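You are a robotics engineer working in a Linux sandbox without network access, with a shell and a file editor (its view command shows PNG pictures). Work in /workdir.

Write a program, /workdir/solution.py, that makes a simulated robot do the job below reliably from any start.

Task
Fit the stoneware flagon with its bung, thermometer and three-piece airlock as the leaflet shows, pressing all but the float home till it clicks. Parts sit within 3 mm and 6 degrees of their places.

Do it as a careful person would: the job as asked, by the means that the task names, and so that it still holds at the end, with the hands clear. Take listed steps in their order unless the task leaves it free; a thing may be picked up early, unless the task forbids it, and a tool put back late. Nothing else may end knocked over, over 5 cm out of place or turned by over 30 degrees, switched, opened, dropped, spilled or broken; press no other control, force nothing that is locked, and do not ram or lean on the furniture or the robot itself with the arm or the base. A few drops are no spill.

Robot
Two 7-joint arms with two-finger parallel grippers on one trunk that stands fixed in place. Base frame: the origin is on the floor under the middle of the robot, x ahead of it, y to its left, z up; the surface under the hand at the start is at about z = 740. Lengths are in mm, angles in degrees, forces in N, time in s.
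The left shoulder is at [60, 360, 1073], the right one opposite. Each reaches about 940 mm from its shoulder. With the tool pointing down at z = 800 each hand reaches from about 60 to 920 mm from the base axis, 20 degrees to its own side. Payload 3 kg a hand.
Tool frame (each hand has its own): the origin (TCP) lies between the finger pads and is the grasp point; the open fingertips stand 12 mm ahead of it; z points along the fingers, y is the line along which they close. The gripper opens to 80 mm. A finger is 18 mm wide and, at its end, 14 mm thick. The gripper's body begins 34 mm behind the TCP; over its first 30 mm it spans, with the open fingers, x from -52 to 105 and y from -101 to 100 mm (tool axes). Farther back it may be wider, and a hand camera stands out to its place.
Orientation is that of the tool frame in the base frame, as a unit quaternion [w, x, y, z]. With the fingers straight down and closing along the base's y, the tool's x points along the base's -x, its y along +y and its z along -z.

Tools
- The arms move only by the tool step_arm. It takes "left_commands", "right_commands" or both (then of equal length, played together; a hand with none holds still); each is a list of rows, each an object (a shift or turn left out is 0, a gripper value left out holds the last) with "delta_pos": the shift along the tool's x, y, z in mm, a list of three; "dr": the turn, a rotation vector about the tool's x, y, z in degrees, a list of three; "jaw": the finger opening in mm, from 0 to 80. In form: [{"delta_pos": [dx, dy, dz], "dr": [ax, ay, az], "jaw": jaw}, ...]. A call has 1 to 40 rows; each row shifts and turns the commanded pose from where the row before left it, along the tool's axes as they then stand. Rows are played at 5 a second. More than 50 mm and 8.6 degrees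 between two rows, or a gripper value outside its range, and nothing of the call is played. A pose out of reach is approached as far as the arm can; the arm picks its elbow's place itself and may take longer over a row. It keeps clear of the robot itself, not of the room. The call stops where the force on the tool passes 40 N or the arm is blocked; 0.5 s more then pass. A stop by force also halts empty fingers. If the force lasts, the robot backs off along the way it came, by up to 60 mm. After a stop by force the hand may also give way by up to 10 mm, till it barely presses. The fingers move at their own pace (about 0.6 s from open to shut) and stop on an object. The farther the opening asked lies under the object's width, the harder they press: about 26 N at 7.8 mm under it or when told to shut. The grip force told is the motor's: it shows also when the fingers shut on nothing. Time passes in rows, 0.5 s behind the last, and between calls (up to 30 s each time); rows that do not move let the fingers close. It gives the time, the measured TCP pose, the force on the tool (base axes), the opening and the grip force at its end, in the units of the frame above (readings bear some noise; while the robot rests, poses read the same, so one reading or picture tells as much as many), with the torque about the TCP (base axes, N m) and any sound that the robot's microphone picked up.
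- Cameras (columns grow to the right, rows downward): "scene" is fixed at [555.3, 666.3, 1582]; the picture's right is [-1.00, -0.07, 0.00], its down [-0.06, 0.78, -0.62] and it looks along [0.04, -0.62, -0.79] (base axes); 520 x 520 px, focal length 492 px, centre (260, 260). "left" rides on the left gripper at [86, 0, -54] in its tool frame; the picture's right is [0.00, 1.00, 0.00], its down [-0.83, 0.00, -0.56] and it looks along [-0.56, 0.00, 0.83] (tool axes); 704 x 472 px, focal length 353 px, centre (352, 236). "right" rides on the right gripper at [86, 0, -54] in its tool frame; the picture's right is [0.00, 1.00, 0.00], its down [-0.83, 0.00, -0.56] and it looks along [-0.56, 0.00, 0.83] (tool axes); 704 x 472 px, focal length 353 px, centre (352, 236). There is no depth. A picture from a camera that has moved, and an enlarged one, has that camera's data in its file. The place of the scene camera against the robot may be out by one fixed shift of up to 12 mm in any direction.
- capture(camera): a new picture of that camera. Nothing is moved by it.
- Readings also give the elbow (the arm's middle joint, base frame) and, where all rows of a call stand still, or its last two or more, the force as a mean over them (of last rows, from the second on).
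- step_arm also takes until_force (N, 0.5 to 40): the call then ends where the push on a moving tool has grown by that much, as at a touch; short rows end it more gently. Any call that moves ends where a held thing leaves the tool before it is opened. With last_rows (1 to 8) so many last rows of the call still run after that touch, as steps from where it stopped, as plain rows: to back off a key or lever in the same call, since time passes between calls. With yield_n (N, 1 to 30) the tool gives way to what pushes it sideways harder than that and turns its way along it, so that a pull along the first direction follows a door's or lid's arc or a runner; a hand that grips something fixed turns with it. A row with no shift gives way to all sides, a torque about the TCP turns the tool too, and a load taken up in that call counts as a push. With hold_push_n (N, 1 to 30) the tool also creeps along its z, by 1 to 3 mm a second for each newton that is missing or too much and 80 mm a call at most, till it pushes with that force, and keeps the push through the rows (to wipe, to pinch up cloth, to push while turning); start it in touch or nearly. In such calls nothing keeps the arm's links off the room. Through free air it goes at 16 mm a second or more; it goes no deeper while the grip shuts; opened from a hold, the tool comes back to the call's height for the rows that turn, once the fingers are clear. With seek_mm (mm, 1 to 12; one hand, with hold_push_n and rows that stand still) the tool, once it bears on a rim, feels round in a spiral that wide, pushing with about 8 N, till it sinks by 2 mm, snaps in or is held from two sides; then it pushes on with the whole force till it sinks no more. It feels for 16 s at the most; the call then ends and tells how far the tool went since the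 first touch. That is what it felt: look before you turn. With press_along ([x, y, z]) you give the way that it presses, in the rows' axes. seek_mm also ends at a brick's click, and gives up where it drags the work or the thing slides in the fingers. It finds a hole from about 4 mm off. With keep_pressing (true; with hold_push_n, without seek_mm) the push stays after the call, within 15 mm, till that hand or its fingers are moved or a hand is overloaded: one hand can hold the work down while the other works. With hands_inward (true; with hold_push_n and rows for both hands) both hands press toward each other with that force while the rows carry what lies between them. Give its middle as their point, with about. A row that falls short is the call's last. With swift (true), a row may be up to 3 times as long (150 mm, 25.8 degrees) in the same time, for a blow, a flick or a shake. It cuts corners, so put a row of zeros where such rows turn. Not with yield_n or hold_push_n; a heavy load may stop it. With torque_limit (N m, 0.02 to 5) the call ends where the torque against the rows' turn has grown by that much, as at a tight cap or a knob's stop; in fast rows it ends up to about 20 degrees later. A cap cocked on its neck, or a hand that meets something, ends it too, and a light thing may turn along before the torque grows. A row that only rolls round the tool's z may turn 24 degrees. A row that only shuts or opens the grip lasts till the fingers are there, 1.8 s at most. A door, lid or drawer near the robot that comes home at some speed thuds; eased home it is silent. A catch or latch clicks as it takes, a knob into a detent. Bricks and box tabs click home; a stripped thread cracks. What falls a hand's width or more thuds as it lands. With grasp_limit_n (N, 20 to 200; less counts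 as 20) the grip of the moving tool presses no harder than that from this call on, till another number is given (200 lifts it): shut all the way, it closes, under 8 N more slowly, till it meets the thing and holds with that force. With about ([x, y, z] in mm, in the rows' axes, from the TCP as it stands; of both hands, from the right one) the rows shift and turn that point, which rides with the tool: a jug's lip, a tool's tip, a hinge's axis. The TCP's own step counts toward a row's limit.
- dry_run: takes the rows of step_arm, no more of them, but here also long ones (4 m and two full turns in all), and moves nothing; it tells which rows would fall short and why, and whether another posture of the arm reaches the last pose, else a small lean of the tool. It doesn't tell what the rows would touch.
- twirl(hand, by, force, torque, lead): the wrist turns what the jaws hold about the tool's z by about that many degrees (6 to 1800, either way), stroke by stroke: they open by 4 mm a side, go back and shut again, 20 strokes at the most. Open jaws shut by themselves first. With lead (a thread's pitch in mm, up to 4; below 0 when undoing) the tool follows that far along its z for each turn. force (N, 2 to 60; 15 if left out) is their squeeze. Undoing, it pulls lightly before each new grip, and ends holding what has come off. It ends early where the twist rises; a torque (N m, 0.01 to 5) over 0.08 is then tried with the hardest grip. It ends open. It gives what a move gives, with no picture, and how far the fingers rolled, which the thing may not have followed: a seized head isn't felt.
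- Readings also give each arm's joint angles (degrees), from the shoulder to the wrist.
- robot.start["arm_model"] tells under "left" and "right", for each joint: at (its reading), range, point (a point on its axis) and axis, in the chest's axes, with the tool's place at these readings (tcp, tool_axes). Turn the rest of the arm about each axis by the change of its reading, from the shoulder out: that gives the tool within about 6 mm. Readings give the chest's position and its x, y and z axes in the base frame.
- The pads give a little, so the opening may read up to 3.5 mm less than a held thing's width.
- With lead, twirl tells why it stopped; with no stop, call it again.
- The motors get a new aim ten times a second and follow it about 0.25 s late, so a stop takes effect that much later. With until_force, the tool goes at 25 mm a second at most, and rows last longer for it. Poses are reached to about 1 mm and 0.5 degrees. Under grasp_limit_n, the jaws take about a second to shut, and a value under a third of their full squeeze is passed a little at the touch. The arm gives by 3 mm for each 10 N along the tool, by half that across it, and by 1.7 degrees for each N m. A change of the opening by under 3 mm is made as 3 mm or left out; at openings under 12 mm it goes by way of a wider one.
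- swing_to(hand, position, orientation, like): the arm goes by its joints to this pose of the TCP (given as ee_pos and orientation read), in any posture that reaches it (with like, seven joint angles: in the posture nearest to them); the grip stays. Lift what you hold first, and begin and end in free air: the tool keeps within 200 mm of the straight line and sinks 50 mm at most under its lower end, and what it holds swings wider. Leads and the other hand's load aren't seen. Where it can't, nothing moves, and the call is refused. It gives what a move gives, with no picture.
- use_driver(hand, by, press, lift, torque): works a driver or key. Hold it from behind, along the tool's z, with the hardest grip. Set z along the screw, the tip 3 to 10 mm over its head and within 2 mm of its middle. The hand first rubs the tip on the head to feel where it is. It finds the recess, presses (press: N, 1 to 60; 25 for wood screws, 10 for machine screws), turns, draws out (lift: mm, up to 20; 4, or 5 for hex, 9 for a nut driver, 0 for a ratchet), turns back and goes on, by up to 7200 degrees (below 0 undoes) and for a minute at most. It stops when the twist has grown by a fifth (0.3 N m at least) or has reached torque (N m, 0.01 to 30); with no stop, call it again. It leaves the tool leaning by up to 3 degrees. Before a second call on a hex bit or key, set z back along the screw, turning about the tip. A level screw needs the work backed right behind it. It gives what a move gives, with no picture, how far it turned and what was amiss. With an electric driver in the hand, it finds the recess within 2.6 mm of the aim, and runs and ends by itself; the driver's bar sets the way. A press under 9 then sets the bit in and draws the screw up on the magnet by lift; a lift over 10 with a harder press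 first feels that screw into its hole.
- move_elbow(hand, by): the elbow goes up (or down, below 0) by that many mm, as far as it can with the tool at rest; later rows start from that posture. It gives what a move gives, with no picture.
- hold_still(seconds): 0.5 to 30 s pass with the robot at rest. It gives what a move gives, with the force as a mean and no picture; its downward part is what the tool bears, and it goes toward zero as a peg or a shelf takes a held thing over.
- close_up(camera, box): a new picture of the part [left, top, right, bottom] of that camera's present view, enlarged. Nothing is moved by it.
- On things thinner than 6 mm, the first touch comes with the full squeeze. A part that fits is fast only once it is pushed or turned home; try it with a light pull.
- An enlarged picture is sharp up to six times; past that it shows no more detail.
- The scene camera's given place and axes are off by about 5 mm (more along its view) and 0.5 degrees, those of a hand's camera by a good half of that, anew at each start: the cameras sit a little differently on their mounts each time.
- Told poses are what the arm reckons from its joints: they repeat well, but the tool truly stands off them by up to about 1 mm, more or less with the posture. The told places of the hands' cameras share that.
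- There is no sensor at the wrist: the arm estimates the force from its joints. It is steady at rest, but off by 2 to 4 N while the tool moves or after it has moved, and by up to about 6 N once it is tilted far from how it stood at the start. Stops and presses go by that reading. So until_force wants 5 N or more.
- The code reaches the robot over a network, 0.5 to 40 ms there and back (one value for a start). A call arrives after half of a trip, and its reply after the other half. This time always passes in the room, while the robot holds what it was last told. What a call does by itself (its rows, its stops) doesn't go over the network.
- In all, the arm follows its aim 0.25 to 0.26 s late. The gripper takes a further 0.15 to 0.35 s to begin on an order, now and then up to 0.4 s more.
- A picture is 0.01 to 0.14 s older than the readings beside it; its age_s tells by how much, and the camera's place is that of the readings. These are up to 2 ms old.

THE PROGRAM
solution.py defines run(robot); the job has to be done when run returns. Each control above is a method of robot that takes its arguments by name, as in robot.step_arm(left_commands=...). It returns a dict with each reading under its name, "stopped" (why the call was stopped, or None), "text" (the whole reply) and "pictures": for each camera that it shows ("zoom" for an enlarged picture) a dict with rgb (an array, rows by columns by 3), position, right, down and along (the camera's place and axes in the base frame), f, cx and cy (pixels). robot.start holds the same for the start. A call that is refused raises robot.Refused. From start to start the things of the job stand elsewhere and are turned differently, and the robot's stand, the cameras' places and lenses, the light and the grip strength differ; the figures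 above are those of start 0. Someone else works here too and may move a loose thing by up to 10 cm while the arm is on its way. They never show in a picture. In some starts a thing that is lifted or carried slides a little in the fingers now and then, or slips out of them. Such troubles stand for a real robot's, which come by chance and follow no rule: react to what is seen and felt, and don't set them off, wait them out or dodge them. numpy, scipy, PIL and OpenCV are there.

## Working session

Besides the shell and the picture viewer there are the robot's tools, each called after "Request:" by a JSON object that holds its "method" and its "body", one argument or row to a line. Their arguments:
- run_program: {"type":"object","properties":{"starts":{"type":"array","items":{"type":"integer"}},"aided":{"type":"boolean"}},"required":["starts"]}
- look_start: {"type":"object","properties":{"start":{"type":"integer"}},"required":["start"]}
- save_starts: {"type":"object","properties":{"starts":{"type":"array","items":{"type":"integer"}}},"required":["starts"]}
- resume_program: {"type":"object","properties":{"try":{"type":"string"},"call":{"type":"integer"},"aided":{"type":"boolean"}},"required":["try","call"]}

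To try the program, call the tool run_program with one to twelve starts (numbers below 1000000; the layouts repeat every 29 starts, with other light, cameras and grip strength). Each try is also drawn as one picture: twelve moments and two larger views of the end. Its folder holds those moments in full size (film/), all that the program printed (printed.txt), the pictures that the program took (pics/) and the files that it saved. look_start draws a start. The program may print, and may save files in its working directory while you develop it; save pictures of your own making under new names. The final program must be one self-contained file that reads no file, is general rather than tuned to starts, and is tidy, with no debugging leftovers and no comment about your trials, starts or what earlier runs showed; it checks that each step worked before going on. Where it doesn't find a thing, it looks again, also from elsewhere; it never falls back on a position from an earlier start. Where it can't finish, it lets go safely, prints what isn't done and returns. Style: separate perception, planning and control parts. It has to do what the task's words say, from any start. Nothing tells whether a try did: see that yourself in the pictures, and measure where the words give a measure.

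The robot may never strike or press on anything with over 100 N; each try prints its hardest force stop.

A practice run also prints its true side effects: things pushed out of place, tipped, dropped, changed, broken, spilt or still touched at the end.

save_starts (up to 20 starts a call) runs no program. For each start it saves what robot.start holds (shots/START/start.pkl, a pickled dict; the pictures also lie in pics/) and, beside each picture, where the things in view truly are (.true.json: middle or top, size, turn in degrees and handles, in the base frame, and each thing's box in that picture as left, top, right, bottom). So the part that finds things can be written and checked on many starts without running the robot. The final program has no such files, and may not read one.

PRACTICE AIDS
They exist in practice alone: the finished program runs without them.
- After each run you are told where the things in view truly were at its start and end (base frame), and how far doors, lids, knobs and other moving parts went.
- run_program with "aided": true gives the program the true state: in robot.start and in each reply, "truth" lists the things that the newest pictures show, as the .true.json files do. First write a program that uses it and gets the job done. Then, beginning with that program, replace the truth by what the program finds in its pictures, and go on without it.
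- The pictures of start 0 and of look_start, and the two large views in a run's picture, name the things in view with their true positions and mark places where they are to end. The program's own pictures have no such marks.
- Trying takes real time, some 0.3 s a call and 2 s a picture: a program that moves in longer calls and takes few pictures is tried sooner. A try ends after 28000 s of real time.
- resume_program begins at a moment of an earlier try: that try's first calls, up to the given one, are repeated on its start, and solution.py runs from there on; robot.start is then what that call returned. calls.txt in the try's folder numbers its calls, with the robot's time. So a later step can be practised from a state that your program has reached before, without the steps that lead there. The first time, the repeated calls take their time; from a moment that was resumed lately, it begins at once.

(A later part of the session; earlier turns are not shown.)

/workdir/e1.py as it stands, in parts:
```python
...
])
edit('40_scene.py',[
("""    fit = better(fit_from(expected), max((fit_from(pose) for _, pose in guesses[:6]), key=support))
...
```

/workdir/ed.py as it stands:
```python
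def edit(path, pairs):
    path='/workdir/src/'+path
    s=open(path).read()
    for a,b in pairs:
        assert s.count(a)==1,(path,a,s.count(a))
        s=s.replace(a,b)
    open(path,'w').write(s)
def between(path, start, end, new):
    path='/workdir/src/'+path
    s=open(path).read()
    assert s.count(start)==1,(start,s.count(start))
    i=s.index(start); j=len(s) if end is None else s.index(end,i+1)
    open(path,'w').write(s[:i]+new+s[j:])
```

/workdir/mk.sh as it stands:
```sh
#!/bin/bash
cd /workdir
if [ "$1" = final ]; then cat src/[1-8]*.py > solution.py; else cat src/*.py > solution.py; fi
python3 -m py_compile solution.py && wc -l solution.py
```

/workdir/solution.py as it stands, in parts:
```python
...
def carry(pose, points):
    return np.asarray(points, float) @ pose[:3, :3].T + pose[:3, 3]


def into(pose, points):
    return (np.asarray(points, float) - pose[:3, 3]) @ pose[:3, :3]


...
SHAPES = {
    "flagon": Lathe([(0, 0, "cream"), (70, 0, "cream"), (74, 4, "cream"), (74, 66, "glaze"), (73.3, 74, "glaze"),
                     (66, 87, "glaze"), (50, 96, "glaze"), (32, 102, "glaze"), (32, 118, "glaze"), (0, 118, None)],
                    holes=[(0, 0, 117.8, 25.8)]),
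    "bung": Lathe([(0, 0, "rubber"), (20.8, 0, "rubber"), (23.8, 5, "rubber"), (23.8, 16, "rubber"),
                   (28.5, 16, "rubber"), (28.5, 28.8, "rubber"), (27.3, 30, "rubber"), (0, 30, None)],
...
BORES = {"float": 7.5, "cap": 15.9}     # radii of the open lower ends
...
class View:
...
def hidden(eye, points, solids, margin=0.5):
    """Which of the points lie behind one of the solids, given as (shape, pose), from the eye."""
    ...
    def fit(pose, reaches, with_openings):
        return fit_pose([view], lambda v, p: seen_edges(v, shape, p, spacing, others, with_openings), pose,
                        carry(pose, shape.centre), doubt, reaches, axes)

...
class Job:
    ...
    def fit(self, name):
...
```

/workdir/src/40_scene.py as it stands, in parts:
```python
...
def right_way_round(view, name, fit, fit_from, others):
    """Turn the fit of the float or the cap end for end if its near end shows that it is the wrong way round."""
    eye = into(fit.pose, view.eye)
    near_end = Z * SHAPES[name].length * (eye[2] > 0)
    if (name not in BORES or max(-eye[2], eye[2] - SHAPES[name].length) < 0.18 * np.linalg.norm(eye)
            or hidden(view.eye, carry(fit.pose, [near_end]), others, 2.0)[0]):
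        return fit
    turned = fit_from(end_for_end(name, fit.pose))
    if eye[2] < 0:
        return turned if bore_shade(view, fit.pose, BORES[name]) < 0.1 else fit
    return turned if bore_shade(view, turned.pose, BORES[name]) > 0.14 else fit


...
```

Request:
{"method": "run_program", "body": {
  "starts": [29,30,31,33,34,35,36,37,38,40,45,46],
  "aided": true
}}

```text
start 29: the program crashed; ended at 12 s after 12 calls; force stops 0; side effects: none; picture: runs/032_start29/film.png
truly, at the start (base frame, mm): stoneware flagon middle [636.0, -10.0, 799.0], turned -31.0 degrees; airlock float middle [776.0, -110.0, 759.0], turned -88.0 degrees; two-hole bung middle [518.0, 187.0, 755.0], turned 42.0 degrees; thermometer middle [788.0, -262.0, 800.0], turned -120.0 degrees; airlock cup middle [668.0, -186.0, 756.0], turned 139.0 degrees; airlock cap middle [629.0, 372.0, 747.0], turned 54.0 degrees; oak block middle [806.0, -230.0, 758.0], turned -120.0 degrees
truly, at the end (base frame, mm): stoneware flagon middle [636.0, -10.0, 799.0], turned -31.0 degrees; airlock float middle [776.0, -110.0, 759.0], turned -88.0 degrees; two-hole bung middle [518.0, 187.0, 755.0], turned 42.0 degrees; thermometer middle [788.0, -262.0, 800.0], turned -120.0 degrees; airlock cup middle [668.0, -186.0, 756.0], turned 139.0 degrees; airlock cap middle [629.0, 372.0, 747.0], turned 54.0 degrees
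Traceback (most recent call last):
  File "solution.py", line 2091, in run
    return _run(robot)
  File "solution.py", line 1974, in run
    Job(robot).run()
    ~~~~~~~~~~~~~~^^
  File "solution.py", line 1965, in run
    self.survey(list(LOOKS))
    ~~~~~~~~~~~^^^^^^^^^^^^^
  File "solution.py", line 1721, in survey
    self.eyes.take_stock(hand)
    ~~~~~~~~~~~~~~~~~~~~^^^^^^
  File "solution.py", line 1076, in take_stock
    self.find(view, name)
    ~~~~~~~~~^^^^^^^^^^^^
  File "solution.py", line 1065, in find
    if self.search(view, name):
       ~~~~~~~~~~~^^^^^^^^^^^^
  File "solution.py", line 2032, in wrapped
    out = plain(self, *a, **k)
  File "solution.py", line 1054, in search
    fits = [fit_loose(close, name, guess, others, propped) for guess in itertools.compress(guesses, here)]
            ~~~~~~~~~^^^^^^^^^^^^^^^^^^^^^^^^^^^^^^^^^^^^^
  File "solution.py", line 931, in fit_loose
    return right_way_round(view, name, fit, fit_from, others)
  File "solution.py", line 910, in right_way_round
    near_end = Z * SHAPES[name].length * (eye[2] > 0)
                   ^^^^^^^^^^^^^^^^^^^
AttributeError: 'Prism' object has no attribute 'length'

start 30: the program crashed; ended at 13 s after 12 calls; force stops 0; side effects: none; picture: runs/032_start30/film.png
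truly, at the start (base frame, mm): stoneware flagon middle [701.0, -81.0, 799.0], turned 74.0 degrees; airlock float middle [390.0, 30.0, 759.0], turned -40.0 degrees; two-hole bung middle [701.0, 174.0, 755.0], turned 178.0 degrees; thermometer middle [739.0, -358.0, 800.0], turned -104.0 degrees; airlock cup middle [522.0, -120.0, 756.0], turned -17.0 degrees; airlock cap middle [556.0, 22.0, 747.0], turned -113.0 degrees; oak block middle [747.0, -322.0, 758.0], turned -104.0 degrees; leaflet middle [936.0, 142.0, 873.0], turned -98.0 degrees
truly, at the end (base frame, mm): stoneware flagon middle [701.0, -81.0, 799.0], turned 74.0 degrees; airlock float middle [390.0, 30.0, 759.0], turned -40.0 degrees; two-hole bung middle [701.0, 174.0, 755.0], turned 178.0 degrees; thermometer middle [739.0, -358.0, 800.0], turned -104.0 degrees; airlock cup middle [522.0, -120.0, 756.0], turned -17.0 degrees; airlock cap middle [556.0, 22.0, 747.0], turned -113.0 degrees
Traceback (most recent call last):
  File "solution.py", line 2091, in run
    return _run(robot)
  File "solution.py", line 1974, in run
    Job(robot).run()
    ~~~~~~~~~~~~~~^^
  File "solution.py", line 1965, in run
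    self.survey(list(LOOKS))
    ~~~~~~~~~~~^^^^^^^^^^^^^
  File "solution.py", line 1721, in survey
    self.eyes.take_stock(hand)
    ~~~~~~~~~~~~~~~~~~~~^^^^^^
  File "solution.py", line 1076, in take_stock
    self.find(view, name)
    ~~~~~~~~~^^^^^^^^^^^^
  File "solution.py", line 1065, in find
    if self.search(view, name):
       ~~~~~~~~~~~^^^^^^^^^^^^
  File "solution.py", line 2032, in wrapped
    out = plain(self, *a, **k)
  File "solution.py", line 1054, in search
    fits = [fit_loose(close, name, guess, others, propped) for guess in itertools.compress(guesses, here)]
            ~~~~~~~~~^^^^^^^^^^^^^^^^^^^^^^^^^^^^^^^^^^^^^
  File "solution.py", line 931, in fit_loose
    return right_way_round(view, name, fit, fit_from, others)
  File "solution.py", line 910, in right_way_round
    near_end = Z * SHAPES[name].length * (eye[2] > 0)
                   ^^^^^^^^^^^^^^^^^^^
AttributeError: 'Prism' object has no attribute 'length'

start 31: the program crashed; ended at 12 s after 12 calls; force stops 0; side effects: none; picture: runs/032_start31/film.png
truly, at the start (base frame, mm): stoneware flagon middle [604.0, 107.0, 799.0], turned -111.0 degrees; airlock float middle [679.0, 246.0, 759.0], turned -51.0 degrees; two-hole bung middle [641.0, 317.0, 755.0], turned 18.0 degrees; thermometer middle [626.0, -115.0, 800.0], turned -77.0 degrees; airlock cup middle [746.0, -91.0, 756.0], turned -38.0 degrees; airlock cap middle [565.0, 418.0, 747.0], turned 9.0 degrees; oak block middle [617.0, -79.0, 758.0], turned -77.0 degrees; leaflet middle [866.0, 430.0, 873.0], turned -87.0 degrees
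truly, at the end (base frame, mm): stoneware flagon middle [604.0, 107.0, 799.0], turned -111.0 degrees; airlock float middle [679.0, 246.0, 759.0], turned -51.0 degrees; two-hole bung middle [641.0, 317.0, 755.0], turned 18.0 degrees; thermometer middle [626.0, -115.0, 800.0], turned -77.0 degrees; airlock cup middle [746.0, -91.0, 756.0], turned -38.0 degrees; airlock cap middle [565.0, 418.0, 747.0], turned 9.0 degrees
Traceback (most recent call last):
  File "solution.py", line 2091, in run
    return _run(robot)
  File "solution.py", line 1974, in run
    Job(robot).run()
    ~~~~~~~~~~~~~~^^
  File "solution.py", line 1965, in run
    self.survey(list(LOOKS))
    ~~~~~~~~~~~^^^^^^^^^^^^^
  File "solution.py", line 1721, in survey
    self.eyes.take_stock(hand)
    ~~~~~~~~~~~~~~~~~~~~^^^^^^
  File "solution.py", line 1076, in take_stock
    self.find(view, name)
    ~~~~~~~~~^^^^^^^^^^^^
  File "solution.py", line 1065, in find
    if self.search(view, name):
       ~~~~~~~~~~~^^^^^^^^^^^^
  File "solution.py", line 2032, in wrapped
    out = plain(self, *a, **k)
  File "solution.py", line 1054, in search
    fits = [fit_loose(close, name, guess, others, propped) for guess in itertools.compress(guesses, here)]
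            ~~~~~~~~~^^^^^^^^^^^^^^^^^^^^^^^^^^^^^^^^^^^^^
  File "solution.py", line 931, in fit_loose
    return right_way_round(view, name, fit, fit_from, others)
  File "solution.py", line 910, in right_way_round
    near_end = Z * SHAPES[name].length * (eye[2] > 0)
                   ^^^^^^^^^^^^^^^^^^^
AttributeError: 'Prism' object has no attribute 'length'

start 33: the program crashed; ended at 13 s after 12 calls; force stops 0; side effects: none; picture: runs/032_start33/film.png
truly, at the start (base frame, mm): stoneware flagon middle [467.0, 16.0, 799.0], turned 89.0 degrees; airlock float middle [628.0, 233.0, 759.0], turned 16.0 degrees; two-hole bung middle [707.0, 84.0, 755.0], turned -81.0 degrees; thermometer middle [603.0, -287.0, 800.0], turned -116.0 degrees; airlock cup middle [725.0, -188.0, 756.0], turned 171.0 degrees; airlock cap middle [805.0, -36.0, 747.0], turned -94.0 degrees; oak block middle [618.0, -253.0, 758.0], turned -116.0 degrees; leaflet middle [899.0, 307.0, 873.0], turned -96.0 degrees
truly, at the end (base frame, mm): stoneware flagon middle [467.0, 16.0, 799.0], turned 89.0 degrees; airlock float middle [628.0, 233.0, 759.0], turned 16.0 degrees; two-hole bung middle [707.0, 84.0, 755.0], turned -81.0 degrees; thermometer middle [603.0, -287.0, 800.0], turned -116.0 degrees; airlock cup middle [725.0, -188.0, 756.0], turned 171.0 degrees; airlock cap middle [805.0, -36.0, 747.0], turned -94.0 degrees
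Traceback (most recent call last):
  File "solution.py", line 2091, in run
    return _run(robot)
  File "solution.py", line 1974, in run
    Job(robot).run()
    ~~~~~~~~~~~~~~^^
  File "solution.py", line 1965, in run
    self.survey(list(LOOKS))
    ~~~~~~~~~~~^^^^^^^^^^^^^
  File "solution.py", line 1721, in survey
    self.eyes.take_stock(hand)
    ~~~~~~~~~~~~~~~~~~~~^^^^^^
  File "solution.py", line 1076, in take_stock
    self.find(view, name)
    ~~~~~~~~~^^^^^^^^^^^^
  File "solution.py", line 1065, in find
    if self.search(view, name):
       ~~~~~~~~~~~^^^^^^^^^^^^
  File "solution.py", line 2032, in wrapped
    out = plain(self, *a, **k)
  File "solution.py", line 1054, in search
    fits = [fit_loose(close, name, guess, others, propped) for guess in itertools.compress(guesses, here)]
            ~~~~~~~~~^^^^^^^^^^^^^^^^^^^^^^^^^^^^^^^^^^^^^
  File "solution.py", line 931, in fit_loose
    return right_way_round(view, name, fit, fit_from, others)
  File "solution.py", line 910, in right_way_round
    near_end = Z * SHAPES[name].length * (eye[2] > 0)
                   ^^^^^^^^^^^^^^^^^^^
AttributeError: 'Prism' object has no attribute 'length'

start 34: the program crashed; ended at 13 s after 12 calls; force stops 0; side effects: none; picture: runs/032_start34/film.png
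truly, at the start (base frame, mm): stoneware flagon middle [646.0, 18.0, 799.0], turned -8.0 degrees; airlock float middle [760.0, 106.0, 759.0], turned 6.0 degrees; two-hole bung middle [664.0, 259.0, 755.0], turned 62.0 degrees; thermometer middle [581.0, -201.0, 800.0], turned -66.0 degrees; airlock cup middle [811.0, -199.0, 756.0], turned 39.0 degrees; airlock cap middle [535.0, 237.0, 747.0], turned 131.0 degrees; oak block middle [566.0, -167.0, 758.0], turned -66.0 degrees; leaflet middle [924.0, 181.0, 873.0], turned -99.0 degrees
truly, at the end (base frame, mm): stoneware flagon middle [646.0, 18.0, 799.0], turned -8.0 degrees; airlock float middle [760.0, 106.0, 759.0], turned 6.0 degrees; two-hole bung middle [664.0, 259.0, 755.0], turned 62.0 degrees; thermometer middle [581.0, -201.0, 800.0], turned -66.0 degrees; airlock cup middle [811.0, -199.0, 756.0], turned 39.0 degrees; airlock cap middle [535.0, 237.0, 747.0], turned 131.0 degrees
Traceback (most recent call last):
  File "solution.py", line 2091, in run
    return _run(robot)
  File "solution.py", line 1974, in run
    Job(robot).run()
    ~~~~~~~~~~~~~~^^
  File "solution.py", line 1965, in run
    self.survey(list(LOOKS))
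    ~~~~~~~~~~~^^^^^^^^^^^^^
  File "solution.py", line 1721, in survey
    self.eyes.take_stock(hand)
    ~~~~~~~~~~~~~~~~~~~~^^^^^^
  File "solution.py", line 1076, in take_stock
    self.find(view, name)
    ~~~~~~~~~^^^^^^^^^^^^
  File "solution.py", line 1065, in find
    if self.search(view, name):
       ~~~~~~~~~~~^^^^^^^^^^^^
  File "solution.py", line 2032, in wrapped
    out = plain(self, *a, **k)
  File "solution.py", line 1054, in search
    fits = [fit_loose(close, name, guess, others, propped) for guess in itertools.compress(guesses, here)]
            ~~~~~~~~~^^^^^^^^^^^^^^^^^^^^^^^^^^^^^^^^^^^^^
  File "solution.py", line 931, in fit_loose
    return right_way_round(view, name, fit, fit_from, others)
  File "solution.py", line 910, in right_way_round
    near_end = Z * SHAPES[name].length * (eye[2] > 0)
                   ^^^^^^^^^^^^^^^^^^^
AttributeError: 'Prism' object has no attribute 'length'

start 35: the program crashed; ended at 13 s after 12 calls; force stops 0; side effects: none; picture: runs/032_start35/film.png
truly, at the start (base frame, mm): stoneware flagon middle [567.0, 175.0, 799.0], turned 150.0 degrees; airlock float middle [660.0, -37.0, 759.0], turned 81.0 degrees; two-hole bung middle [747.0, 267.0, 755.0], turned 58.0 degrees; thermometer middle [649.0, -295.0, 800.0], turned -111.0 degrees; airlock cup middle [560.0, -68.0, 756.0], turned -106.0 degrees; airlock cap middle [690.0, -147.0, 747.0], turned -159.0 degrees; oak block middle [661.0, -261.0, 758.0], turned -111.0 degrees
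truly, at the end (base frame, mm): stoneware flagon middle [567.0, 175.0, 799.0], turned 150.0 degrees; airlock float middle [660.0, -37.0, 759.0], turned 81.0 degrees; two-hole bung middle [747.0, 267.0, 755.0], turned 58.0 degrees; thermometer middle [649.0, -295.0, 800.0], turned -111.0 degrees; airlock cup middle [560.0, -68.0, 756.0], turned -106.0 degrees; airlock cap middle [690.0, -147.0, 747.0], turned -159.0 degrees
Traceback (most recent call last):
  File "solution.py", line 2091, in run
    return _run(robot)
  File "solution.py", line 1974, in run
    Job(robot).run()
    ~~~~~~~~~~~~~~^^
  File "solution.py", line 1965, in run
    self.survey(list(LOOKS))
    ~~~~~~~~~~~^^^^^^^^^^^^^
  File "solution.py", line 1721, in survey
    self.eyes.take_stock(hand)
    ~~~~~~~~~~~~~~~~~~~~^^^^^^
  File "solution.py", line 1076, in take_stock
    self.find(view, name)
    ~~~~~~~~~^^^^^^^^^^^^
  File "solution.py", line 1065, in find
    if self.search(view, name):
       ~~~~~~~~~~~^^^^^^^^^^^^
  File "solution.py", line 2032, in wrapped
    out = plain(self, *a, **k)
  File "solution.py", line 1054, in search
    fits = [fit_loose(close, name, guess, others, propped) for guess in itertools.compress(guesses, here)]
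            ~~~~~~~~~^^^^^^^^^^^^^^^^^^^^^^^^^^^^^^^^^^^^^
  File "solution.py", line 931, in fit_loose
    return right_way_round(view, name, fit, fit_from, others)
  File "solution.py", line 910, in right_way_round
    near_end = Z * SHAPES[name].length * (eye[2] > 0)
                   ^^^^^^^^^^^^^^^^^^^
AttributeError: 'Prism' object has no attribute 'length'

start 36: the program crashed; ended at 13 s after 12 calls; force stops 0; side effects: none; picture: runs/032_start36/film.png
truly, at the start (base frame, mm): stoneware flagon middle [719.0, 209.0, 799.0], turned 7.0 degrees; airlock float middle [691.0, -214.0, 759.0], turned 172.0 degrees; two-hole bung middle [502.0, 20.0, 755.0], turned 83.0 degrees; thermometer middle [762.0, -315.0, 800.0], turned -103.0 degrees; airlock cup middle [705.0, -467.0, 756.0], turned -1.0 degrees; airlock cap middle [561.0, 231.0, 747.0], turned 14.0 degrees; oak block middle [769.0, -279.0, 758.0], turned -103.0 degrees; leaflet middle [927.0, 121.0, 873.0], turned -88.0 degrees
truly, at the end (base frame, mm): stoneware flagon middle [719.0, 209.0, 799.0], turned 7.0 degrees; airlock float middle [691.0, -214.0, 759.0], turned 172.0 degrees; two-hole bung middle [502.0, 20.0, 755.0], turned 83.0 degrees; thermometer middle [762.0, -315.0, 800.0], turned -103.0 degrees; airlock cup middle [705.0, -467.0, 756.0], turned -1.0 degrees; airlock cap middle [561.0, 231.0, 747.0], turned 14.0 degrees
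Traceback (most recent call last):
  File "solution.py", line 2091, in run
    return _run(robot)
  File "solution.py", line 1974, in run
    Job(robot).run()
    ~~~~~~~~~~~~~~^^
  File "solution.py", line 1965, in run
    self.survey(list(LOOKS))
    ~~~~~~~~~~~^^^^^^^^^^^^^
  File "solution.py", line 1721, in survey
    self.eyes.take_stock(hand)
    ~~~~~~~~~~~~~~~~~~~~^^^^^^
  File "solution.py", line 1076, in take_stock
    self.find(view, name)
    ~~~~~~~~~^^^^^^^^^^^^
  File "solution.py", line 1065, in find
    if self.search(view, name):
       ~~~~~~~~~~~^^^^^^^^^^^^
  File "solution.py", line 2032, in wrapped
    out = plain(self, *a, **k)
  File "solution.py", line 1054, in search
    fits = [fit_loose(close, name, guess, others, propped) for guess in itertools.compress(guesses, here)]
            ~~~~~~~~~^^^^^^^^^^^^^^^^^^^^^^^^^^^^^^^^^^^^^
  File "solution.py", line 931, in fit_loose
    return right_way_round(view, name, fit, fit_from, others)
  File "solution.py", line 910, in right_way_round
    near_end = Z * SHAPES[name].length * (eye[2] > 0)
                   ^^^^^^^^^^^^^^^^^^^
AttributeError: 'Prism' object has no attribute 'length'

start 37: the program crashed; ended at 13 s after 12 calls; force stops 0; side effects: none; picture: runs/032_start37/film.png
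truly, at the start (base frame, mm): stoneware flagon middle [730.0, 56.0, 799.0], turned -180.0 degrees; airlock float middle [621.0, 139.0, 759.0], turned -120.0 degrees; two-hole bung middle [709.0, 225.0, 755.0], turned -86.0 degrees; thermometer middle [769.0, -204.0, 800.0], turned -62.0 degrees; airlock cup middle [678.0, -130.0, 756.0], turned -166.0 degrees; airlock cap middle [564.0, 211.0, 747.0], turned 164.0 degrees; oak block middle [751.0, -171.0, 758.0], turned -62.0 degrees; leaflet middle [942.0, 282.0, 873.0], turned -93.0 degrees
truly, at the end (base frame, mm): stoneware flagon middle [730.0, 56.0, 799.0], turned -180.0 degrees; airlock float middle [621.0, 139.0, 759.0], turned -120.0 degrees; two-hole bung middle [709.0, 225.0, 755.0], turned -86.0 degrees; thermometer middle [769.0, -204.0, 800.0], turned -62.0 degrees; airlock cup middle [678.0, -130.0, 756.0], turned -166.0 degrees; airlock cap middle [564.0, 211.0, 747.0], turned 164.0 degrees
Traceback (most recent call last):
  File "solution.py", line 2091, in run
    return _run(robot)
  File "solution.py", line 1974, in run
    Job(robot).run()
    ~~~~~~~~~~~~~~^^
  File "solution.py", line 1965, in run
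    self.survey(list(LOOKS))
    ~~~~~~~~~~~^^^^^^^^^^^^^
  File "solution.py", line 1721, in survey
    self.eyes.take_stock(hand)
    ~~~~~~~~~~~~~~~~~~~~^^^^^^
  File "solution.py", line 1076, in take_stock
    self.find(view, name)
    ~~~~~~~~~^^^^^^^^^^^^
  File "solution.py", line 1065, in find
    if self.search(view, name):
       ~~~~~~~~~~~^^^^^^^^^^^^
  File "solution.py", line 2032, in wrapped
    out = plain(self, *a, **k)
  File "solution.py", line 1054, in search
    fits = [fit_loose(close, name, guess, others, propped) for guess in itertools.compress(guesses, here)]
            ~~~~~~~~~^^^^^^^^^^^^^^^^^^^^^^^^^^^^^^^^^^^^^
  File "solution.py", line 931, in fit_loose
    return right_way_round(view, name, fit, fit_from, others)
  File "solution.py", line 910, in right_way_round
    near_end = Z * SHAPES[name].length * (eye[2] > 0)
                   ^^^^^^^^^^^^^^^^^^^
AttributeError: 'Prism' object has no attribute 'length'

start 38: the program crashed; ended at 12 s after 12 calls; force stops 0; side effects: none; picture: runs/032_start38/film.png
truly, at the start (base frame, mm): stoneware flagon middle [721.0, -22.0, 799.0], turned 147.0 degrees; airlock float middle [543.0, 292.0, 759.0], turned -31.0 degrees; two-hole bung middle [686.0, 190.0, 755.0], turned -79.0 degrees; thermometer middle [773.0, -245.0, 800.0], turned -97.0 degrees; airlock cup middle [543.0, 32.0, 756.0], turned 162.0 degrees; airlock cap middle [760.0, 169.0, 747.0], turned 98.0 degrees; oak block middle [777.0, -208.0, 758.0], turned -97.0 degrees
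truly, at the end (base frame, mm): stoneware flagon middle [721.0, -22.0, 799.0], turned 147.0 degrees; airlock float middle [543.0, 292.0, 759.0], turned -31.0 degrees; two-hole bung middle [686.0, 190.0, 755.0], turned -79.0 degrees; thermometer middle [773.0, -245.0, 800.0], turned -97.0 degrees; airlock cup middle [543.0, 32.0, 756.0], turned 162.0 degrees; airlock cap middle [760.0, 169.0, 747.0], turned 98.0 degrees
Traceback (most recent call last):
  File "solution.py", line 2091, in run
    return _run(robot)
  File "solution.py", line 1974, in run
    Job(robot).run()
    ~~~~~~~~~~~~~~^^
  File "solution.py", line 1965, in run
    self.survey(list(LOOKS))
    ~~~~~~~~~~~^^^^^^^^^^^^^
  File "solution.py", line 1721, in survey
    self.eyes.take_stock(hand)
    ~~~~~~~~~~~~~~~~~~~~^^^^^^
  File "solution.py", line 1076, in take_stock
    self.find(view, name)
    ~~~~~~~~~^^^^^^^^^^^^
  File "solution.py", line 1065, in find
    if self.search(view, name):
       ~~~~~~~~~~~^^^^^^^^^^^^
  File "solution.py", line 2032, in wrapped
    out = plain(self, *a, **k)
  File "solution.py", line 1054, in search
    fits = [fit_loose(close, name, guess, others, propped) for guess in itertools.compress(guesses, here)]
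            ~~~~~~~~~^^^^^^^^^^^^^^^^^^^^^^^^^^^^^^^^^^^^^
  File "solution.py", line 931, in fit_loose
    return right_way_round(view, name, fit, fit_from, others)
  File "solution.py", line 910, in right_way_round
    near_end = Z * SHAPES[name].length * (eye[2] > 0)
                   ^^^^^^^^^^^^^^^^^^^
AttributeError: 'Prism' object has no attribute 'length'

start 40: the program crashed; ended at 13 s after 12 calls; force stops 0; side effects: none; picture: runs/032_start40/film.png
truly, at the start (base frame, mm): stoneware flagon middle [724.0, -43.0, 799.0], turned -142.0 degrees; airlock float middle [742.0, 94.0, 759.0], turned 57.0 degrees; two-hole bung middle [633.0, 164.0, 755.0], turned 6.0 degrees; thermometer middle [750.0, -267.0, 800.0], turned -98.0 degrees; airlock cup middle [512.0, -116.0, 756.0], turned 102.0 degrees; airlock cap middle [563.0, 66.0, 747.0], turned 82.0 degrees; oak block middle [755.0, -231.0, 758.0], turned -98.0 degrees
truly, at the end (base frame, mm): stoneware flagon middle [724.0, -43.0, 799.0], turned -142.0 degrees; airlock float middle [742.0, 94.0, 759.0], turned 57.0 degrees; two-hole bung middle [633.0, 164.0, 755.0], turned 6.0 degrees; thermometer middle [750.0, -267.0, 800.0], turned -98.0 degrees; airlock cup middle [512.0, -116.0, 756.0], turned 102.0 degrees; airlock cap middle [563.0, 66.0, 747.0], turned 82.0 degrees
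Traceback (most recent call last):
  File "solution.py", line 2091, in run
    return _run(robot)
  File "solution.py", line 1974, in run
    Job(robot).run()
    ~~~~~~~~~~~~~~^^
  File "solution.py", line 1965, in run
    self.survey(list(LOOKS))
    ~~~~~~~~~~~^^^^^^^^^^^^^
  File "solution.py", line 1721, in survey
    self.eyes.take_stock(hand)
    ~~~~~~~~~~~~~~~~~~~~^^^^^^
  File "solution.py", line 1076, in take_stock
    self.find(view, name)
    ~~~~~~~~~^^^^^^^^^^^^
  File "solution.py", line 1065, in find
    if self.search(view, name):
       ~~~~~~~~~~~^^^^^^^^^^^^
  File "solution.py", line 2032, in wrapped
    out = plain(self, *a, **k)
  File "solution.py", line 1054, in search
    fits = [fit_loose(close, name, guess, others, propped) for guess in itertools.compress(guesses, here)]
            ~~~~~~~~~^^^^^^^^^^^^^^^^^^^^^^^^^^^^^^^^^^^^^
  File "solution.py", line 931, in fit_loose
    return right_way_round(view, name, fit, fit_from, others)
  File "solution.py", line 910, in right_way_round
    near_end = Z * SHAPES[name].length * (eye[2] > 0)
                   ^^^^^^^^^^^^^^^^^^^
AttributeError: 'Prism' object has no attribute 'length'

start 45: the program crashed; ended at 12 s after 12 calls; force stops 0; side effects: none; picture: runs/032_start45/film.png
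truly, at the start (base frame, mm): stoneware flagon middle [531.0, -69.0, 799.0], turned 174.0 degrees; airlock float middle [617.0, 64.0, 759.0], turned -173.0 degrees; two-hole bung middle [615.0, 135.0, 755.0], turned -57.0 degrees; thermometer middle [592.0, -396.0, 800.0], turned -104.0 degrees; airlock cup middle [689.0, 49.0, 756.0], turned 110.0 degrees; airlock cap middle [743.0, 172.0, 747.0], turned -45.0 degrees; oak block middle [600.0, -360.0, 758.0], turned -104.0 degrees
truly, at the end (base frame, mm): stoneware flagon middle [531.0, -69.0, 799.0], turned 174.0 degrees; airlock float middle [617.0, 64.0, 759.0], turned -173.0 degrees; two-hole bung middle [615.0, 135.0, 755.0], turned -57.0 degrees; thermometer middle [592.0, -396.0, 800.0], turned -104.0 degrees; airlock cup middle [689.0, 49.0, 756.0], turned 110.0 degrees; airlock cap middle [743.0, 172.0, 747.0], turned -45.0 degrees; oak block middle [600.0, -360.0, 758.0], turned -104.0 degrees
Traceback (most recent call last):
  File "solution.py", line 2091, in run
    return _run(robot)
  File "solution.py", line 1974, in run
    Job(robot).run()
    ~~~~~~~~~~~~~~^^
  File "solution.py", line 1965, in run
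    self.survey(list(LOOKS))
    ~~~~~~~~~~~^^^^^^^^^^^^^
  File "solution.py", line 1721, in survey
    self.eyes.take_stock(hand)
    ~~~~~~~~~~~~~~~~~~~~^^^^^^
  File "solution.py", line 1076, in take_stock
    self.find(view, name)
    ~~~~~~~~~^^^^^^^^^^^^
  File "solution.py", line 1065, in find
    if self.search(view, name):
       ~~~~~~~~~~~^^^^^^^^^^^^
  File "solution.py", line 2032, in wrapped
    out = plain(self, *a, **k)
  File "solution.py", line 1054, in search
    fits = [fit_loose(close, name, guess, others, propped) for guess in itertools.compress(guesses, here)]
            ~~~~~~~~~^^^^^^^^^^^^^^^^^^^^^^^^^^^^^^^^^^^^^
  File "solution.py", line 931, in fit_loose
    return right_way_round(view, name, fit, fit_from, others)
  File "solution.py", line 910, in right_way_round
    near_end = Z * SHAPES[name].length * (eye[2] > 0)
                   ^^^^^^^^^^^^^^^^^^^
AttributeError: 'Prism' object has no attribute 'length'

start 46: the program crashed; ended at 12 s after 12 calls; force stops 0; side effects: none; picture: runs/032_start46/film.png
truly, at the start (base frame, mm): stoneware flagon middle [468.0, 31.0, 799.0], turned 32.0 degrees; airlock float middle [710.0, -64.0, 759.0], turned 129.0 degrees; two-hole bung middle [677.0, 128.0, 755.0], turned 133.0 degrees; thermometer middle [712.0, -334.0, 800.0], turned -63.0 degrees; airlock cup middle [505.0, -201.0, 756.0], turned -35.0 degrees; airlock cap middle [451.0, 194.0, 747.0], turned 138.0 degrees; oak block middle [695.0, -301.0, 758.0], turned -63.0 degrees
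truly, at the end (base frame, mm): stoneware flagon middle [468.0, 31.0, 799.0], turned 32.0 degrees; airlock float middle [710.0, -64.0, 759.0], turned 129.0 degrees; two-hole bung middle [677.0, 128.0, 755.0], turned 133.0 degrees; thermometer middle [712.0, -334.0, 800.0], turned -63.0 degrees; airlock cup middle [505.0, -201.0, 756.0], turned -35.0 degrees; airlock cap middle [451.0, 194.0, 747.0], turned 138.0 degrees
Traceback (most recent call last):
  File "solution.py", line 2091, in run
    return _run(robot)
  File "solution.py", line 1974, in run
    Job(robot).run()
    ~~~~~~~~~~~~~~^^
  File "solution.py", line 1965, in run
    self.survey(list(LOOKS))
    ~~~~~~~~~~~^^^^^^^^^^^^^
  File "solution.py", line 1721, in survey
    self.eyes.take_stock(hand)
    ~~~~~~~~~~~~~~~~~~~~^^^^^^
  File "solution.py", line 1076, in take_stock
    self.find(view, name)
    ~~~~~~~~~^^^^^^^^^^^^
  File "solution.py", line 1065, in find
    if self.search(view, name):
       ~~~~~~~~~~~^^^^^^^^^^^^
  File "solution.py", line 2032, in wrapped
    out = plain(self, *a, **k)
  File "solution.py", line 1054, in search
    fits = [fit_loose(close, name, guess, others, propped) for guess in itertools.compress(guesses, here)]
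            ~~~~~~~~~^^^^^^^^^^^^^^^^^^^^^^^^^^^^^^^^^^^^^
  File "solution.py", line 931, in fit_loose
    return right_way_round(view, name, fit, fit_from, others)
  File "solution.py", line 910, in right_way_round
    near_end = Z * SHAPES[name].length * (eye[2] > 0)
                   ^^^^^^^^^^^^^^^^^^^
AttributeError: 'Prism' object has no attribute 'length'
```

```bash
cd /workdir; python3 - <<'EOF'
from ed import *
edit('40_scene.py',[("""    eye = into(fit.pose, view.eye)
    near_end = Z * SHAPES[name].length * (eye[2] > 0)
    if (name not in BORES or max(-eye[2], eye[2] - SHAPES[name].length) < 0.18 * np.linalg.norm(eye)
            or hidden(view.eye, carry(fit.pose, [near_end]), others, 2.0)[0]):
        return fit
""","""    if name not in BORES:
        return fit
    eye, length = into(fit.pose, view.eye), SHAPES[name].length
    side_on = max(-eye[2], eye[2] - length) < 0.18 * np.linalg.norm(eye)
    if side_on or hidden(view.eye, carry(fit.pose, [Z * length * (eye[2] > 0)]), others, 2.0)[0]:
        return fit
""")])
EOF
./mk.sh; rm -rf runs/032_*; python3 -m pyflakes solution.py 2>&1 | head
```

```text
2106 solution.py
python3.13: No module named pyflakes
```

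Request:
{"method": "run_program", "body": {
  "starts": [29,30],
  "aided": true
}}

```text
start 29: the program ran to its end; ended at 334 s after 272 calls; force stops 0; side effects: none; picture: runs/033_start29/film.png
truly, at the start (base frame, mm): stoneware flagon middle [636.0, -10.0, 799.0], turned -31.0 degrees; airlock float middle [776.0, -110.0, 759.0], turned -88.0 degrees; two-hole bung middle [518.0, 187.0, 755.0], turned 42.0 degrees; thermometer middle [788.0, -262.0, 800.0], turned -120.0 degrees; airlock cup middle [668.0, -186.0, 756.0], turned 139.0 degrees; airlock cap middle [629.0, 372.0, 747.0], turned 54.0 degrees; oak block middle [806.0, -230.0, 758.0], turned -120.0 degrees
truly, at the end (base frame, mm): stoneware flagon middle [637.0, -10.0, 799.0], turned -29.0 degrees; airlock float middle [643.0, -20.0, 900.0], turned -60.0 degrees; two-hole bung middle [637.0, -10.0, 857.0], turned 118.0 degrees; thermometer middle [629.0, 5.0, 863.0], turned -116.0 degrees; airlock cup middle [643.0, -21.0, 883.0], turned -51.0 degrees; airlock cap middle [643.0, -21.0, 919.0], turned 57.0 degrees
All parts are fitted.

start 30: the program ran to its end; ended at 397 s after 303 calls; force stops 0; side effects: none; picture: runs/033_start30/film.png
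truly, at the start (base frame, mm): stoneware flagon middle [701.0, -81.0, 799.0], turned 74.0 degrees; airlock float middle [390.0, 30.0, 759.0], turned -40.0 degrees; two-hole bung middle [701.0, 174.0, 755.0], turned 178.0 degrees; thermometer middle [739.0, -358.0, 800.0], turned -104.0 degrees; airlock cup middle [522.0, -120.0, 756.0], turned -17.0 degrees; airlock cap middle [556.0, 22.0, 747.0], turned -113.0 degrees; oak block middle [747.0, -322.0, 758.0], turned -104.0 degrees; leaflet middle [936.0, 142.0, 873.0], turned -98.0 degrees
truly, at the end (base frame, mm): stoneware flagon middle [701.0, -82.0, 799.0], turned 73.0 degrees; airlock float middle [702.0, -69.0, 900.0], turned -40.0 degrees; two-hole bung middle [701.0, -82.0, 857.0], turned -94.0 degrees; thermometer middle [700.0, -99.0, 863.0], turned -100.0 degrees; airlock cup middle [701.0, -70.0, 883.0], turned 104.0 degrees; airlock cap middle [701.0, -70.0, 919.0], turned -113.0 degrees
float: the float is not between the fingers
All parts are fitted.
```

Request:
{"method": "run_program", "body": {
  "starts": [31,33,34,35,36,37,38,39,40,41,45,46],
  "aided": true
}}

```text
start 31: the program ran to its end; ended at 427 s after 324 calls; force stops 0; side effects: none; picture: runs/034_start31/film.png
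truly, at the start (base frame, mm): stoneware flagon middle [604.0, 107.0, 799.0], turned -111.0 degrees; airlock float middle [679.0, 246.0, 759.0], turned -51.0 degrees; two-hole bung middle [641.0, 317.0, 755.0], turned 18.0 degrees; thermometer middle [626.0, -115.0, 800.0], turned -77.0 degrees; airlock cup middle [746.0, -91.0, 756.0], turned -38.0 degrees; airlock cap middle [565.0, 418.0, 747.0], turned 9.0 degrees; oak block middle [617.0, -79.0, 758.0], turned -77.0 degrees; leaflet middle [866.0, 430.0, 873.0], turned -87.0 degrees
truly, at the end (base frame, mm): stoneware flagon middle [604.0, 106.0, 799.0], turned -112.0 degrees; airlock float middle [594.0, 102.0, 900.0], turned -37.0 degrees; two-hole bung middle [604.0, 106.0, 857.0], turned 31.0 degrees; thermometer middle [618.0, 115.0, 863.0], turned -79.0 degrees; airlock cup middle [593.0, 100.0, 883.0], turned 30.0 degrees; airlock cap middle [593.0, 100.0, 919.0], turned -14.0 degrees
cup: the cup slipped out of the fingers
cap: the cap is not between the fingers
All parts are fitted.

start 33: the program ran to its end; ended at 384 s after 297 calls; force stops 0; side effects: none; picture: runs/034_start33/film.png
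truly, at the start (base frame, mm): stoneware flagon middle [467.0, 16.0, 799.0], turned 89.0 degrees; airlock float middle [628.0, 233.0, 759.0], turned 16.0 degrees; two-hole bung middle [707.0, 84.0, 755.0], turned -81.0 degrees; thermometer middle [603.0, -287.0, 800.0], turned -116.0 degrees; airlock cup middle [725.0, -188.0, 756.0], turned 171.0 degrees; airlock cap middle [805.0, -36.0, 747.0], turned -94.0 degrees; oak block middle [618.0, -253.0, 758.0], turned -116.0 degrees; leaflet middle [899.0, 307.0, 873.0], turned -96.0 degrees
truly, at the end (base frame, mm): stoneware flagon middle [466.0, 16.0, 799.0], turned 89.0 degrees; airlock float middle [477.0, 11.0, 900.0], turned 13.0 degrees; two-hole bung middle [466.0, 16.0, 857.0], turned 158.0 degrees; thermometer middle [451.0, 22.0, 863.0], turned -118.0 degrees; airlock cup middle [478.0, 12.0, 883.0], turned -16.0 degrees; airlock cap middle [478.0, 12.0, 919.0], turned -124.0 degrees
float: the float is not between the fingers
All parts are fitted.

start 34: the program ran to its end; ended at 372 s after 295 calls; force stops 0; side effects: none; picture: runs/034_start34/film.png
truly, at the start (base frame, mm): stoneware flagon middle [646.0, 18.0, 799.0], turned -8.0 degrees; airlock float middle [760.0, 106.0, 759.0], turned 6.0 degrees; two-hole bung middle [664.0, 259.0, 755.0], turned 62.0 degrees; thermometer middle [581.0, -201.0, 800.0], turned -66.0 degrees; airlock cup middle [811.0, -199.0, 756.0], turned 39.0 degrees; airlock cap middle [535.0, 237.0, 747.0], turned 131.0 degrees; oak block middle [566.0, -167.0, 758.0], turned -66.0 degrees; leaflet middle [924.0, 181.0, 873.0], turned -99.0 degrees
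truly, at the end (base frame, mm): stoneware flagon middle [645.0, 20.0, 799.0], turned -7.0 degrees; airlock float middle [644.0, 7.0, 900.0], turned 8.0 degrees; two-hole bung middle [645.0, 20.0, 857.0], turned 89.0 degrees; thermometer middle [645.0, 37.0, 863.0], turned -65.0 degrees; airlock cup middle [644.0, 8.0, 883.0], turned -72.0 degrees; airlock cap middle [644.0, 8.0, 919.0], turned 131.0 degrees
thermometer: the thermometer slipped out of the fingers
All parts are fitted.

start 35: the program ran to its end; ended at 377 s after 290 calls; force stops 0; side effects: none; picture: runs/034_start35/film.png
truly, at the start (base frame, mm): stoneware flagon middle [567.0, 175.0, 799.0], turned 150.0 degrees; airlock float middle [660.0, -37.0, 759.0], turned 81.0 degrees; two-hole bung middle [747.0, 267.0, 755.0], turned 58.0 degrees; thermometer middle [649.0, -295.0, 800.0], turned -111.0 degrees; airlock cup middle [560.0, -68.0, 756.0], turned -106.0 degrees; airlock cap middle [690.0, -147.0, 747.0], turned -159.0 degrees; oak block middle [661.0, -261.0, 758.0], turned -111.0 degrees
truly, at the end (base frame, mm): stoneware flagon middle [566.0, 175.0, 799.0], turned 151.0 degrees; airlock float middle [555.0, 175.0, 900.0], turned 100.0 degrees; two-hole bung middle [566.0, 175.0, 857.0], turned -1.0 degrees; thermometer middle [583.0, 174.0, 863.0], turned -112.0 degrees; airlock cup middle [554.0, 175.0, 883.0], turned -167.0 degrees; airlock cap middle [554.0, 175.0, 919.0], turned 168.0 degrees
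bung: the left hand did not arrive (stopped in row 5 (left hand): the force on the tool changed by as much as was asked; the commanded pose now lies on the row's line, as far along as the tool got)
bung: the bung has moved
All parts are fitted.

start 36: the program ran to its end; ended at 350 s after 272 calls; force stops 0; side effects: none; picture: runs/034_start36/film.png
truly, at the start (base frame, mm): stoneware flagon middle [719.0, 209.0, 799.0], turned 7.0 degrees; airlock float middle [691.0, -214.0, 759.0], turned 172.0 degrees; two-hole bung middle [502.0, 20.0, 755.0], turned 83.0 degrees; thermometer middle [762.0, -315.0, 800.0], turned -103.0 degrees; airlock cup middle [705.0, -467.0, 756.0], turned -1.0 degrees; airlock cap middle [561.0, 231.0, 747.0], turned 14.0 degrees; oak block middle [769.0, -279.0, 758.0], turned -103.0 degrees; leaflet middle [927.0, 121.0, 873.0], turned -88.0 degrees
truly, at the end (base frame, mm): stoneware flagon middle [718.0, 209.0, 799.0], turned 7.0 degrees; airlock float middle [718.0, 198.0, 900.0], turned 155.0 degrees; two-hole bung middle [718.0, 209.0, 857.0], turned 83.0 degrees; thermometer middle [720.0, 226.0, 863.0], turned -106.0 degrees; airlock cup middle [717.0, 197.0, 883.0], turned -89.0 degrees; airlock cap middle [717.0, 197.0, 919.0], turned -32.0 degrees
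All parts are fitted.

start 37: the program ran to its end; ended at 388 s after 292 calls; force stops 0; side effects: none; picture: runs/034_start37/film.png
truly, at the start (base frame, mm): stoneware flagon middle [730.0, 56.0, 799.0], turned -180.0 degrees; airlock float middle [621.0, 139.0, 759.0], turned -120.0 degrees; two-hole bung middle [709.0, 225.0, 755.0], turned -86.0 degrees; thermometer middle [769.0, -204.0, 800.0], turned -62.0 degrees; airlock cup middle [678.0, -130.0, 756.0], turned -166.0 degrees; airlock cap middle [564.0, 211.0, 747.0], turned 164.0 degrees; oak block middle [751.0, -171.0, 758.0], turned -62.0 degrees; leaflet middle [942.0, 282.0, 873.0], turned -93.0 degrees
truly, at the end (base frame, mm): stoneware flagon middle [731.0, 56.0, 799.0], turned -180.0 degrees; airlock float middle [722.0, 51.0, 900.0], turned -90.0 degrees; two-hole bung middle [731.0, 56.0, 857.0], turned 35.0 degrees; thermometer middle [745.0, 66.0, 863.0], turned -63.0 degrees; airlock cup middle [721.0, 49.0, 883.0], turned -117.0 degrees; airlock cap middle [721.0, 49.0, 919.0], turned 164.0 degrees
All parts are fitted.

start 38: the program ran to its end; ended at 338 s after 275 calls; force stops 0; side effects: none; picture: runs/034_start38/film.png
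truly, at the start (base frame, mm): stoneware flagon middle [721.0, -22.0, 799.0], turned 147.0 degrees; airlock float middle [543.0, 292.0, 759.0], turned -31.0 degrees; two-hole bung middle [686.0, 190.0, 755.0], turned -79.0 degrees; thermometer middle [773.0, -245.0, 800.0], turned -97.0 degrees; airlock cup middle [543.0, 32.0, 756.0], turned 162.0 degrees; airlock cap middle [760.0, 169.0, 747.0], turned 98.0 degrees; oak block middle [777.0, -208.0, 758.0], turned -97.0 degrees
truly, at the end (base frame, mm): stoneware flagon middle [721.0, -22.0, 799.0], turned 146.0 degrees; airlock float middle [719.0, -13.0, 900.0], turned -2.0 degrees; two-hole bung middle [721.0, -22.0, 857.0], turned -81.0 degrees; thermometer middle [724.0, -39.0, 863.0], turned -94.0 degrees; airlock cup middle [719.0, -11.0, 883.0], turned 121.0 degrees; airlock cap middle [719.0, -11.0, 919.0], turned 69.0 degrees
All parts are fitted.

start 39: the program ran to its end; ended at 404 s after 330 calls; force stops 0; side effects: none; picture: runs/034_start39/film.png
truly, at the start (base frame, mm): stoneware flagon middle [695.0, -138.0, 799.0], turned 92.0 degrees; airlock float middle [804.0, -133.0, 759.0], turned -80.0 degrees; two-hole bung middle [655.0, -10.0, 755.0], turned 16.0 degrees; thermometer middle [863.0, -282.0, 800.0], turned -61.0 degrees; airlock cup middle [705.0, -407.0, 756.0], turned 84.0 degrees; airlock cap middle [667.0, 249.0, 747.0], turned 114.0 degrees; leaflet middle [979.0, 241.0, 873.0], turned -80.0 degrees
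truly, at the end (base frame, mm): stoneware flagon middle [614.0, -151.0, 799.0], turned 91.0 degrees; airlock float middle [605.0, -153.0, 900.0], turned -80.0 degrees; two-hole bung middle [614.0, -151.0, 857.0], turned 15.0 degrees; thermometer middle [631.0, -146.0, 863.0], turned -19.0 degrees; airlock cup middle [603.0, -154.0, 883.0], turned -104.0 degrees; airlock cap middle [603.0, -154.0, 919.0], turned 114.0 degrees
bung: the right hand did not arrive (stopped in row 5 (right hand): the force on the tool changed by as much as was asked; the commanded pose now lies on the row's line, as far along as the tool got)
float: the float is not where it was
All parts are fitted.

start 40: the program ran to its end; ended at 331 s after 263 calls; force stops 0; side effects: none; picture: runs/034_start40/film.png
truly, at the start (base frame, mm): stoneware flagon middle [724.0, -43.0, 799.0], turned -142.0 degrees; airlock float middle [742.0, 94.0, 759.0], turned 57.0 degrees; two-hole bung middle [633.0, 164.0, 755.0], turned 6.0 degrees; thermometer middle [750.0, -267.0, 800.0], turned -98.0 degrees; airlock cup middle [512.0, -116.0, 756.0], turned 102.0 degrees; airlock cap middle [563.0, 66.0, 747.0], turned 82.0 degrees; oak block middle [755.0, -231.0, 758.0], turned -98.0 degrees
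truly, at the end (base frame, mm): stoneware flagon middle [724.0, -43.0, 799.0], turned -142.0 degrees; airlock float middle [721.0, -32.0, 900.0], turned 57.0 degrees; two-hole bung middle [724.0, -43.0, 857.0], turned -70.0 degrees; thermometer middle [730.0, -59.0, 863.0], turned -94.0 degrees; airlock cup middle [720.0, -31.0, 883.0], turned 121.0 degrees; airlock cap middle [720.0, -31.0, 919.0], turned 97.0 degrees
All parts are fitted.

start 41: the program ran to its end; ended at 2237 s after 1303 calls; force stops 0; side effects: none; picture: runs/034_start41/film.png
truly, at the start (base frame, mm): stoneware flagon middle [681.0, 75.0, 799.0], turned 100.0 degrees; airlock float middle [558.0, 148.0, 759.0], turned 31.0 degrees; two-hole bung middle [708.0, 282.0, 755.0], turned 69.0 degrees; thermometer middle [709.0, -239.0, 800.0], turned -54.0 degrees; airlock cup middle [820.0, -219.0, 756.0], turned -72.0 degrees; airlock cap middle [469.0, 91.0, 747.0], turned -161.0 degrees; oak block middle [686.0, -209.0, 758.0], turned -54.0 degrees
truly, at the end (base frame, mm): stoneware flagon middle [682.0, 74.0, 799.0], turned 99.0 degrees; two-hole bung middle [682.0, 74.0, 857.0], turned 84.0 degrees; thermometer middle [684.0, 91.0, 863.0], turned -56.0 degrees; airlock cup middle [681.0, 62.0, 883.0], turned -69.0 degrees
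cap: the right hand did not arrive (stopped in row 9 (right hand): the held thing left the tool; the commanded pose is now the measured one)
cap: the cap slipped out of the fingers
cap: the cap is not where it was
cap: the cap is not where it was
cap: not found: cap
cap: the cap is not where it was
cap: the cap is not where it was
cap: the cap is not where it was
cap: the cap is not where it was
cap: the cap is not where it was
cap: not found: cap
cap: the cap is not where it was
cap: the cap is not where it was
cap: the cap is not where it was
cap: the cap is not where it was
cap: not found: cap
Not fitted: cap

start 45: the program ran to its end; ended at 327 s after 257 calls; force stops 0; side effects: none; picture: runs/034_start45/film.png
truly, at the start (base frame, mm): stoneware flagon middle [531.0, -69.0, 799.0], turned 174.0 degrees; airlock float middle [617.0, 64.0, 759.0], turned -173.0 degrees; two-hole bung middle [615.0, 135.0, 755.0], turned -57.0 degrees; thermometer middle [592.0, -396.0, 800.0], turned -104.0 degrees; airlock cup middle [689.0, 49.0, 756.0], turned 110.0 degrees; airlock cap middle [743.0, 172.0, 747.0], turned -45.0 degrees; oak block middle [600.0, -360.0, 758.0], turned -104.0 degrees
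truly, at the end (base frame, mm): stoneware flagon middle [531.0, -69.0, 799.0], turned 173.0 degrees; airlock float middle [530.0, -57.0, 900.0], turned -173.0 degrees; two-hole bung middle [531.0, -69.0, 857.0], turned -87.0 degrees; thermometer middle [532.0, -86.0, 863.0], turned -103.0 degrees; airlock cup middle [530.0, -57.0, 883.0], turned 107.0 degrees; airlock cap middle [530.0, -57.0, 919.0], turned -60.0 degrees; oak block middle [600.0, -361.0, 758.0], turned -103.0 degrees
All parts are fitted.

start 46: the program ran to its end; ended at 356 s after 276 calls; force stops 0; side effects: none; picture: runs/034_start46/film.png
truly, at the start (base frame, mm): stoneware flagon middle [468.0, 31.0, 799.0], turned 32.0 degrees; airlock float middle [710.0, -64.0, 759.0], turned 129.0 degrees; two-hole bung middle [677.0, 128.0, 755.0], turned 133.0 degrees; thermometer middle [712.0, -334.0, 800.0], turned -63.0 degrees; airlock cup middle [505.0, -201.0, 756.0], turned -35.0 degrees; airlock cap middle [451.0, 194.0, 747.0], turned 138.0 degrees; oak block middle [695.0, -301.0, 758.0], turned -63.0 degrees
truly, at the end (base frame, mm): stoneware flagon middle [468.0, 30.0, 799.0], turned 32.0 degrees; airlock float middle [468.0, 18.0, 900.0], turned 144.0 degrees; two-hole bung middle [468.0, 30.0, 857.0], turned 94.0 degrees; thermometer middle [466.0, 47.0, 863.0], turned -61.0 degrees; airlock cup middle [468.0, 18.0, 883.0], turned -76.0 degrees; airlock cap middle [468.0, 18.0, 919.0], turned -176.0 degrees
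bung: the left hand did not arrive (stopped in row 5 (left hand): the force on the tool changed by as much as was asked; the commanded pose now lies on the row's line, as far along as the tool got)
bung: the bung has moved
All parts are fitted.
```

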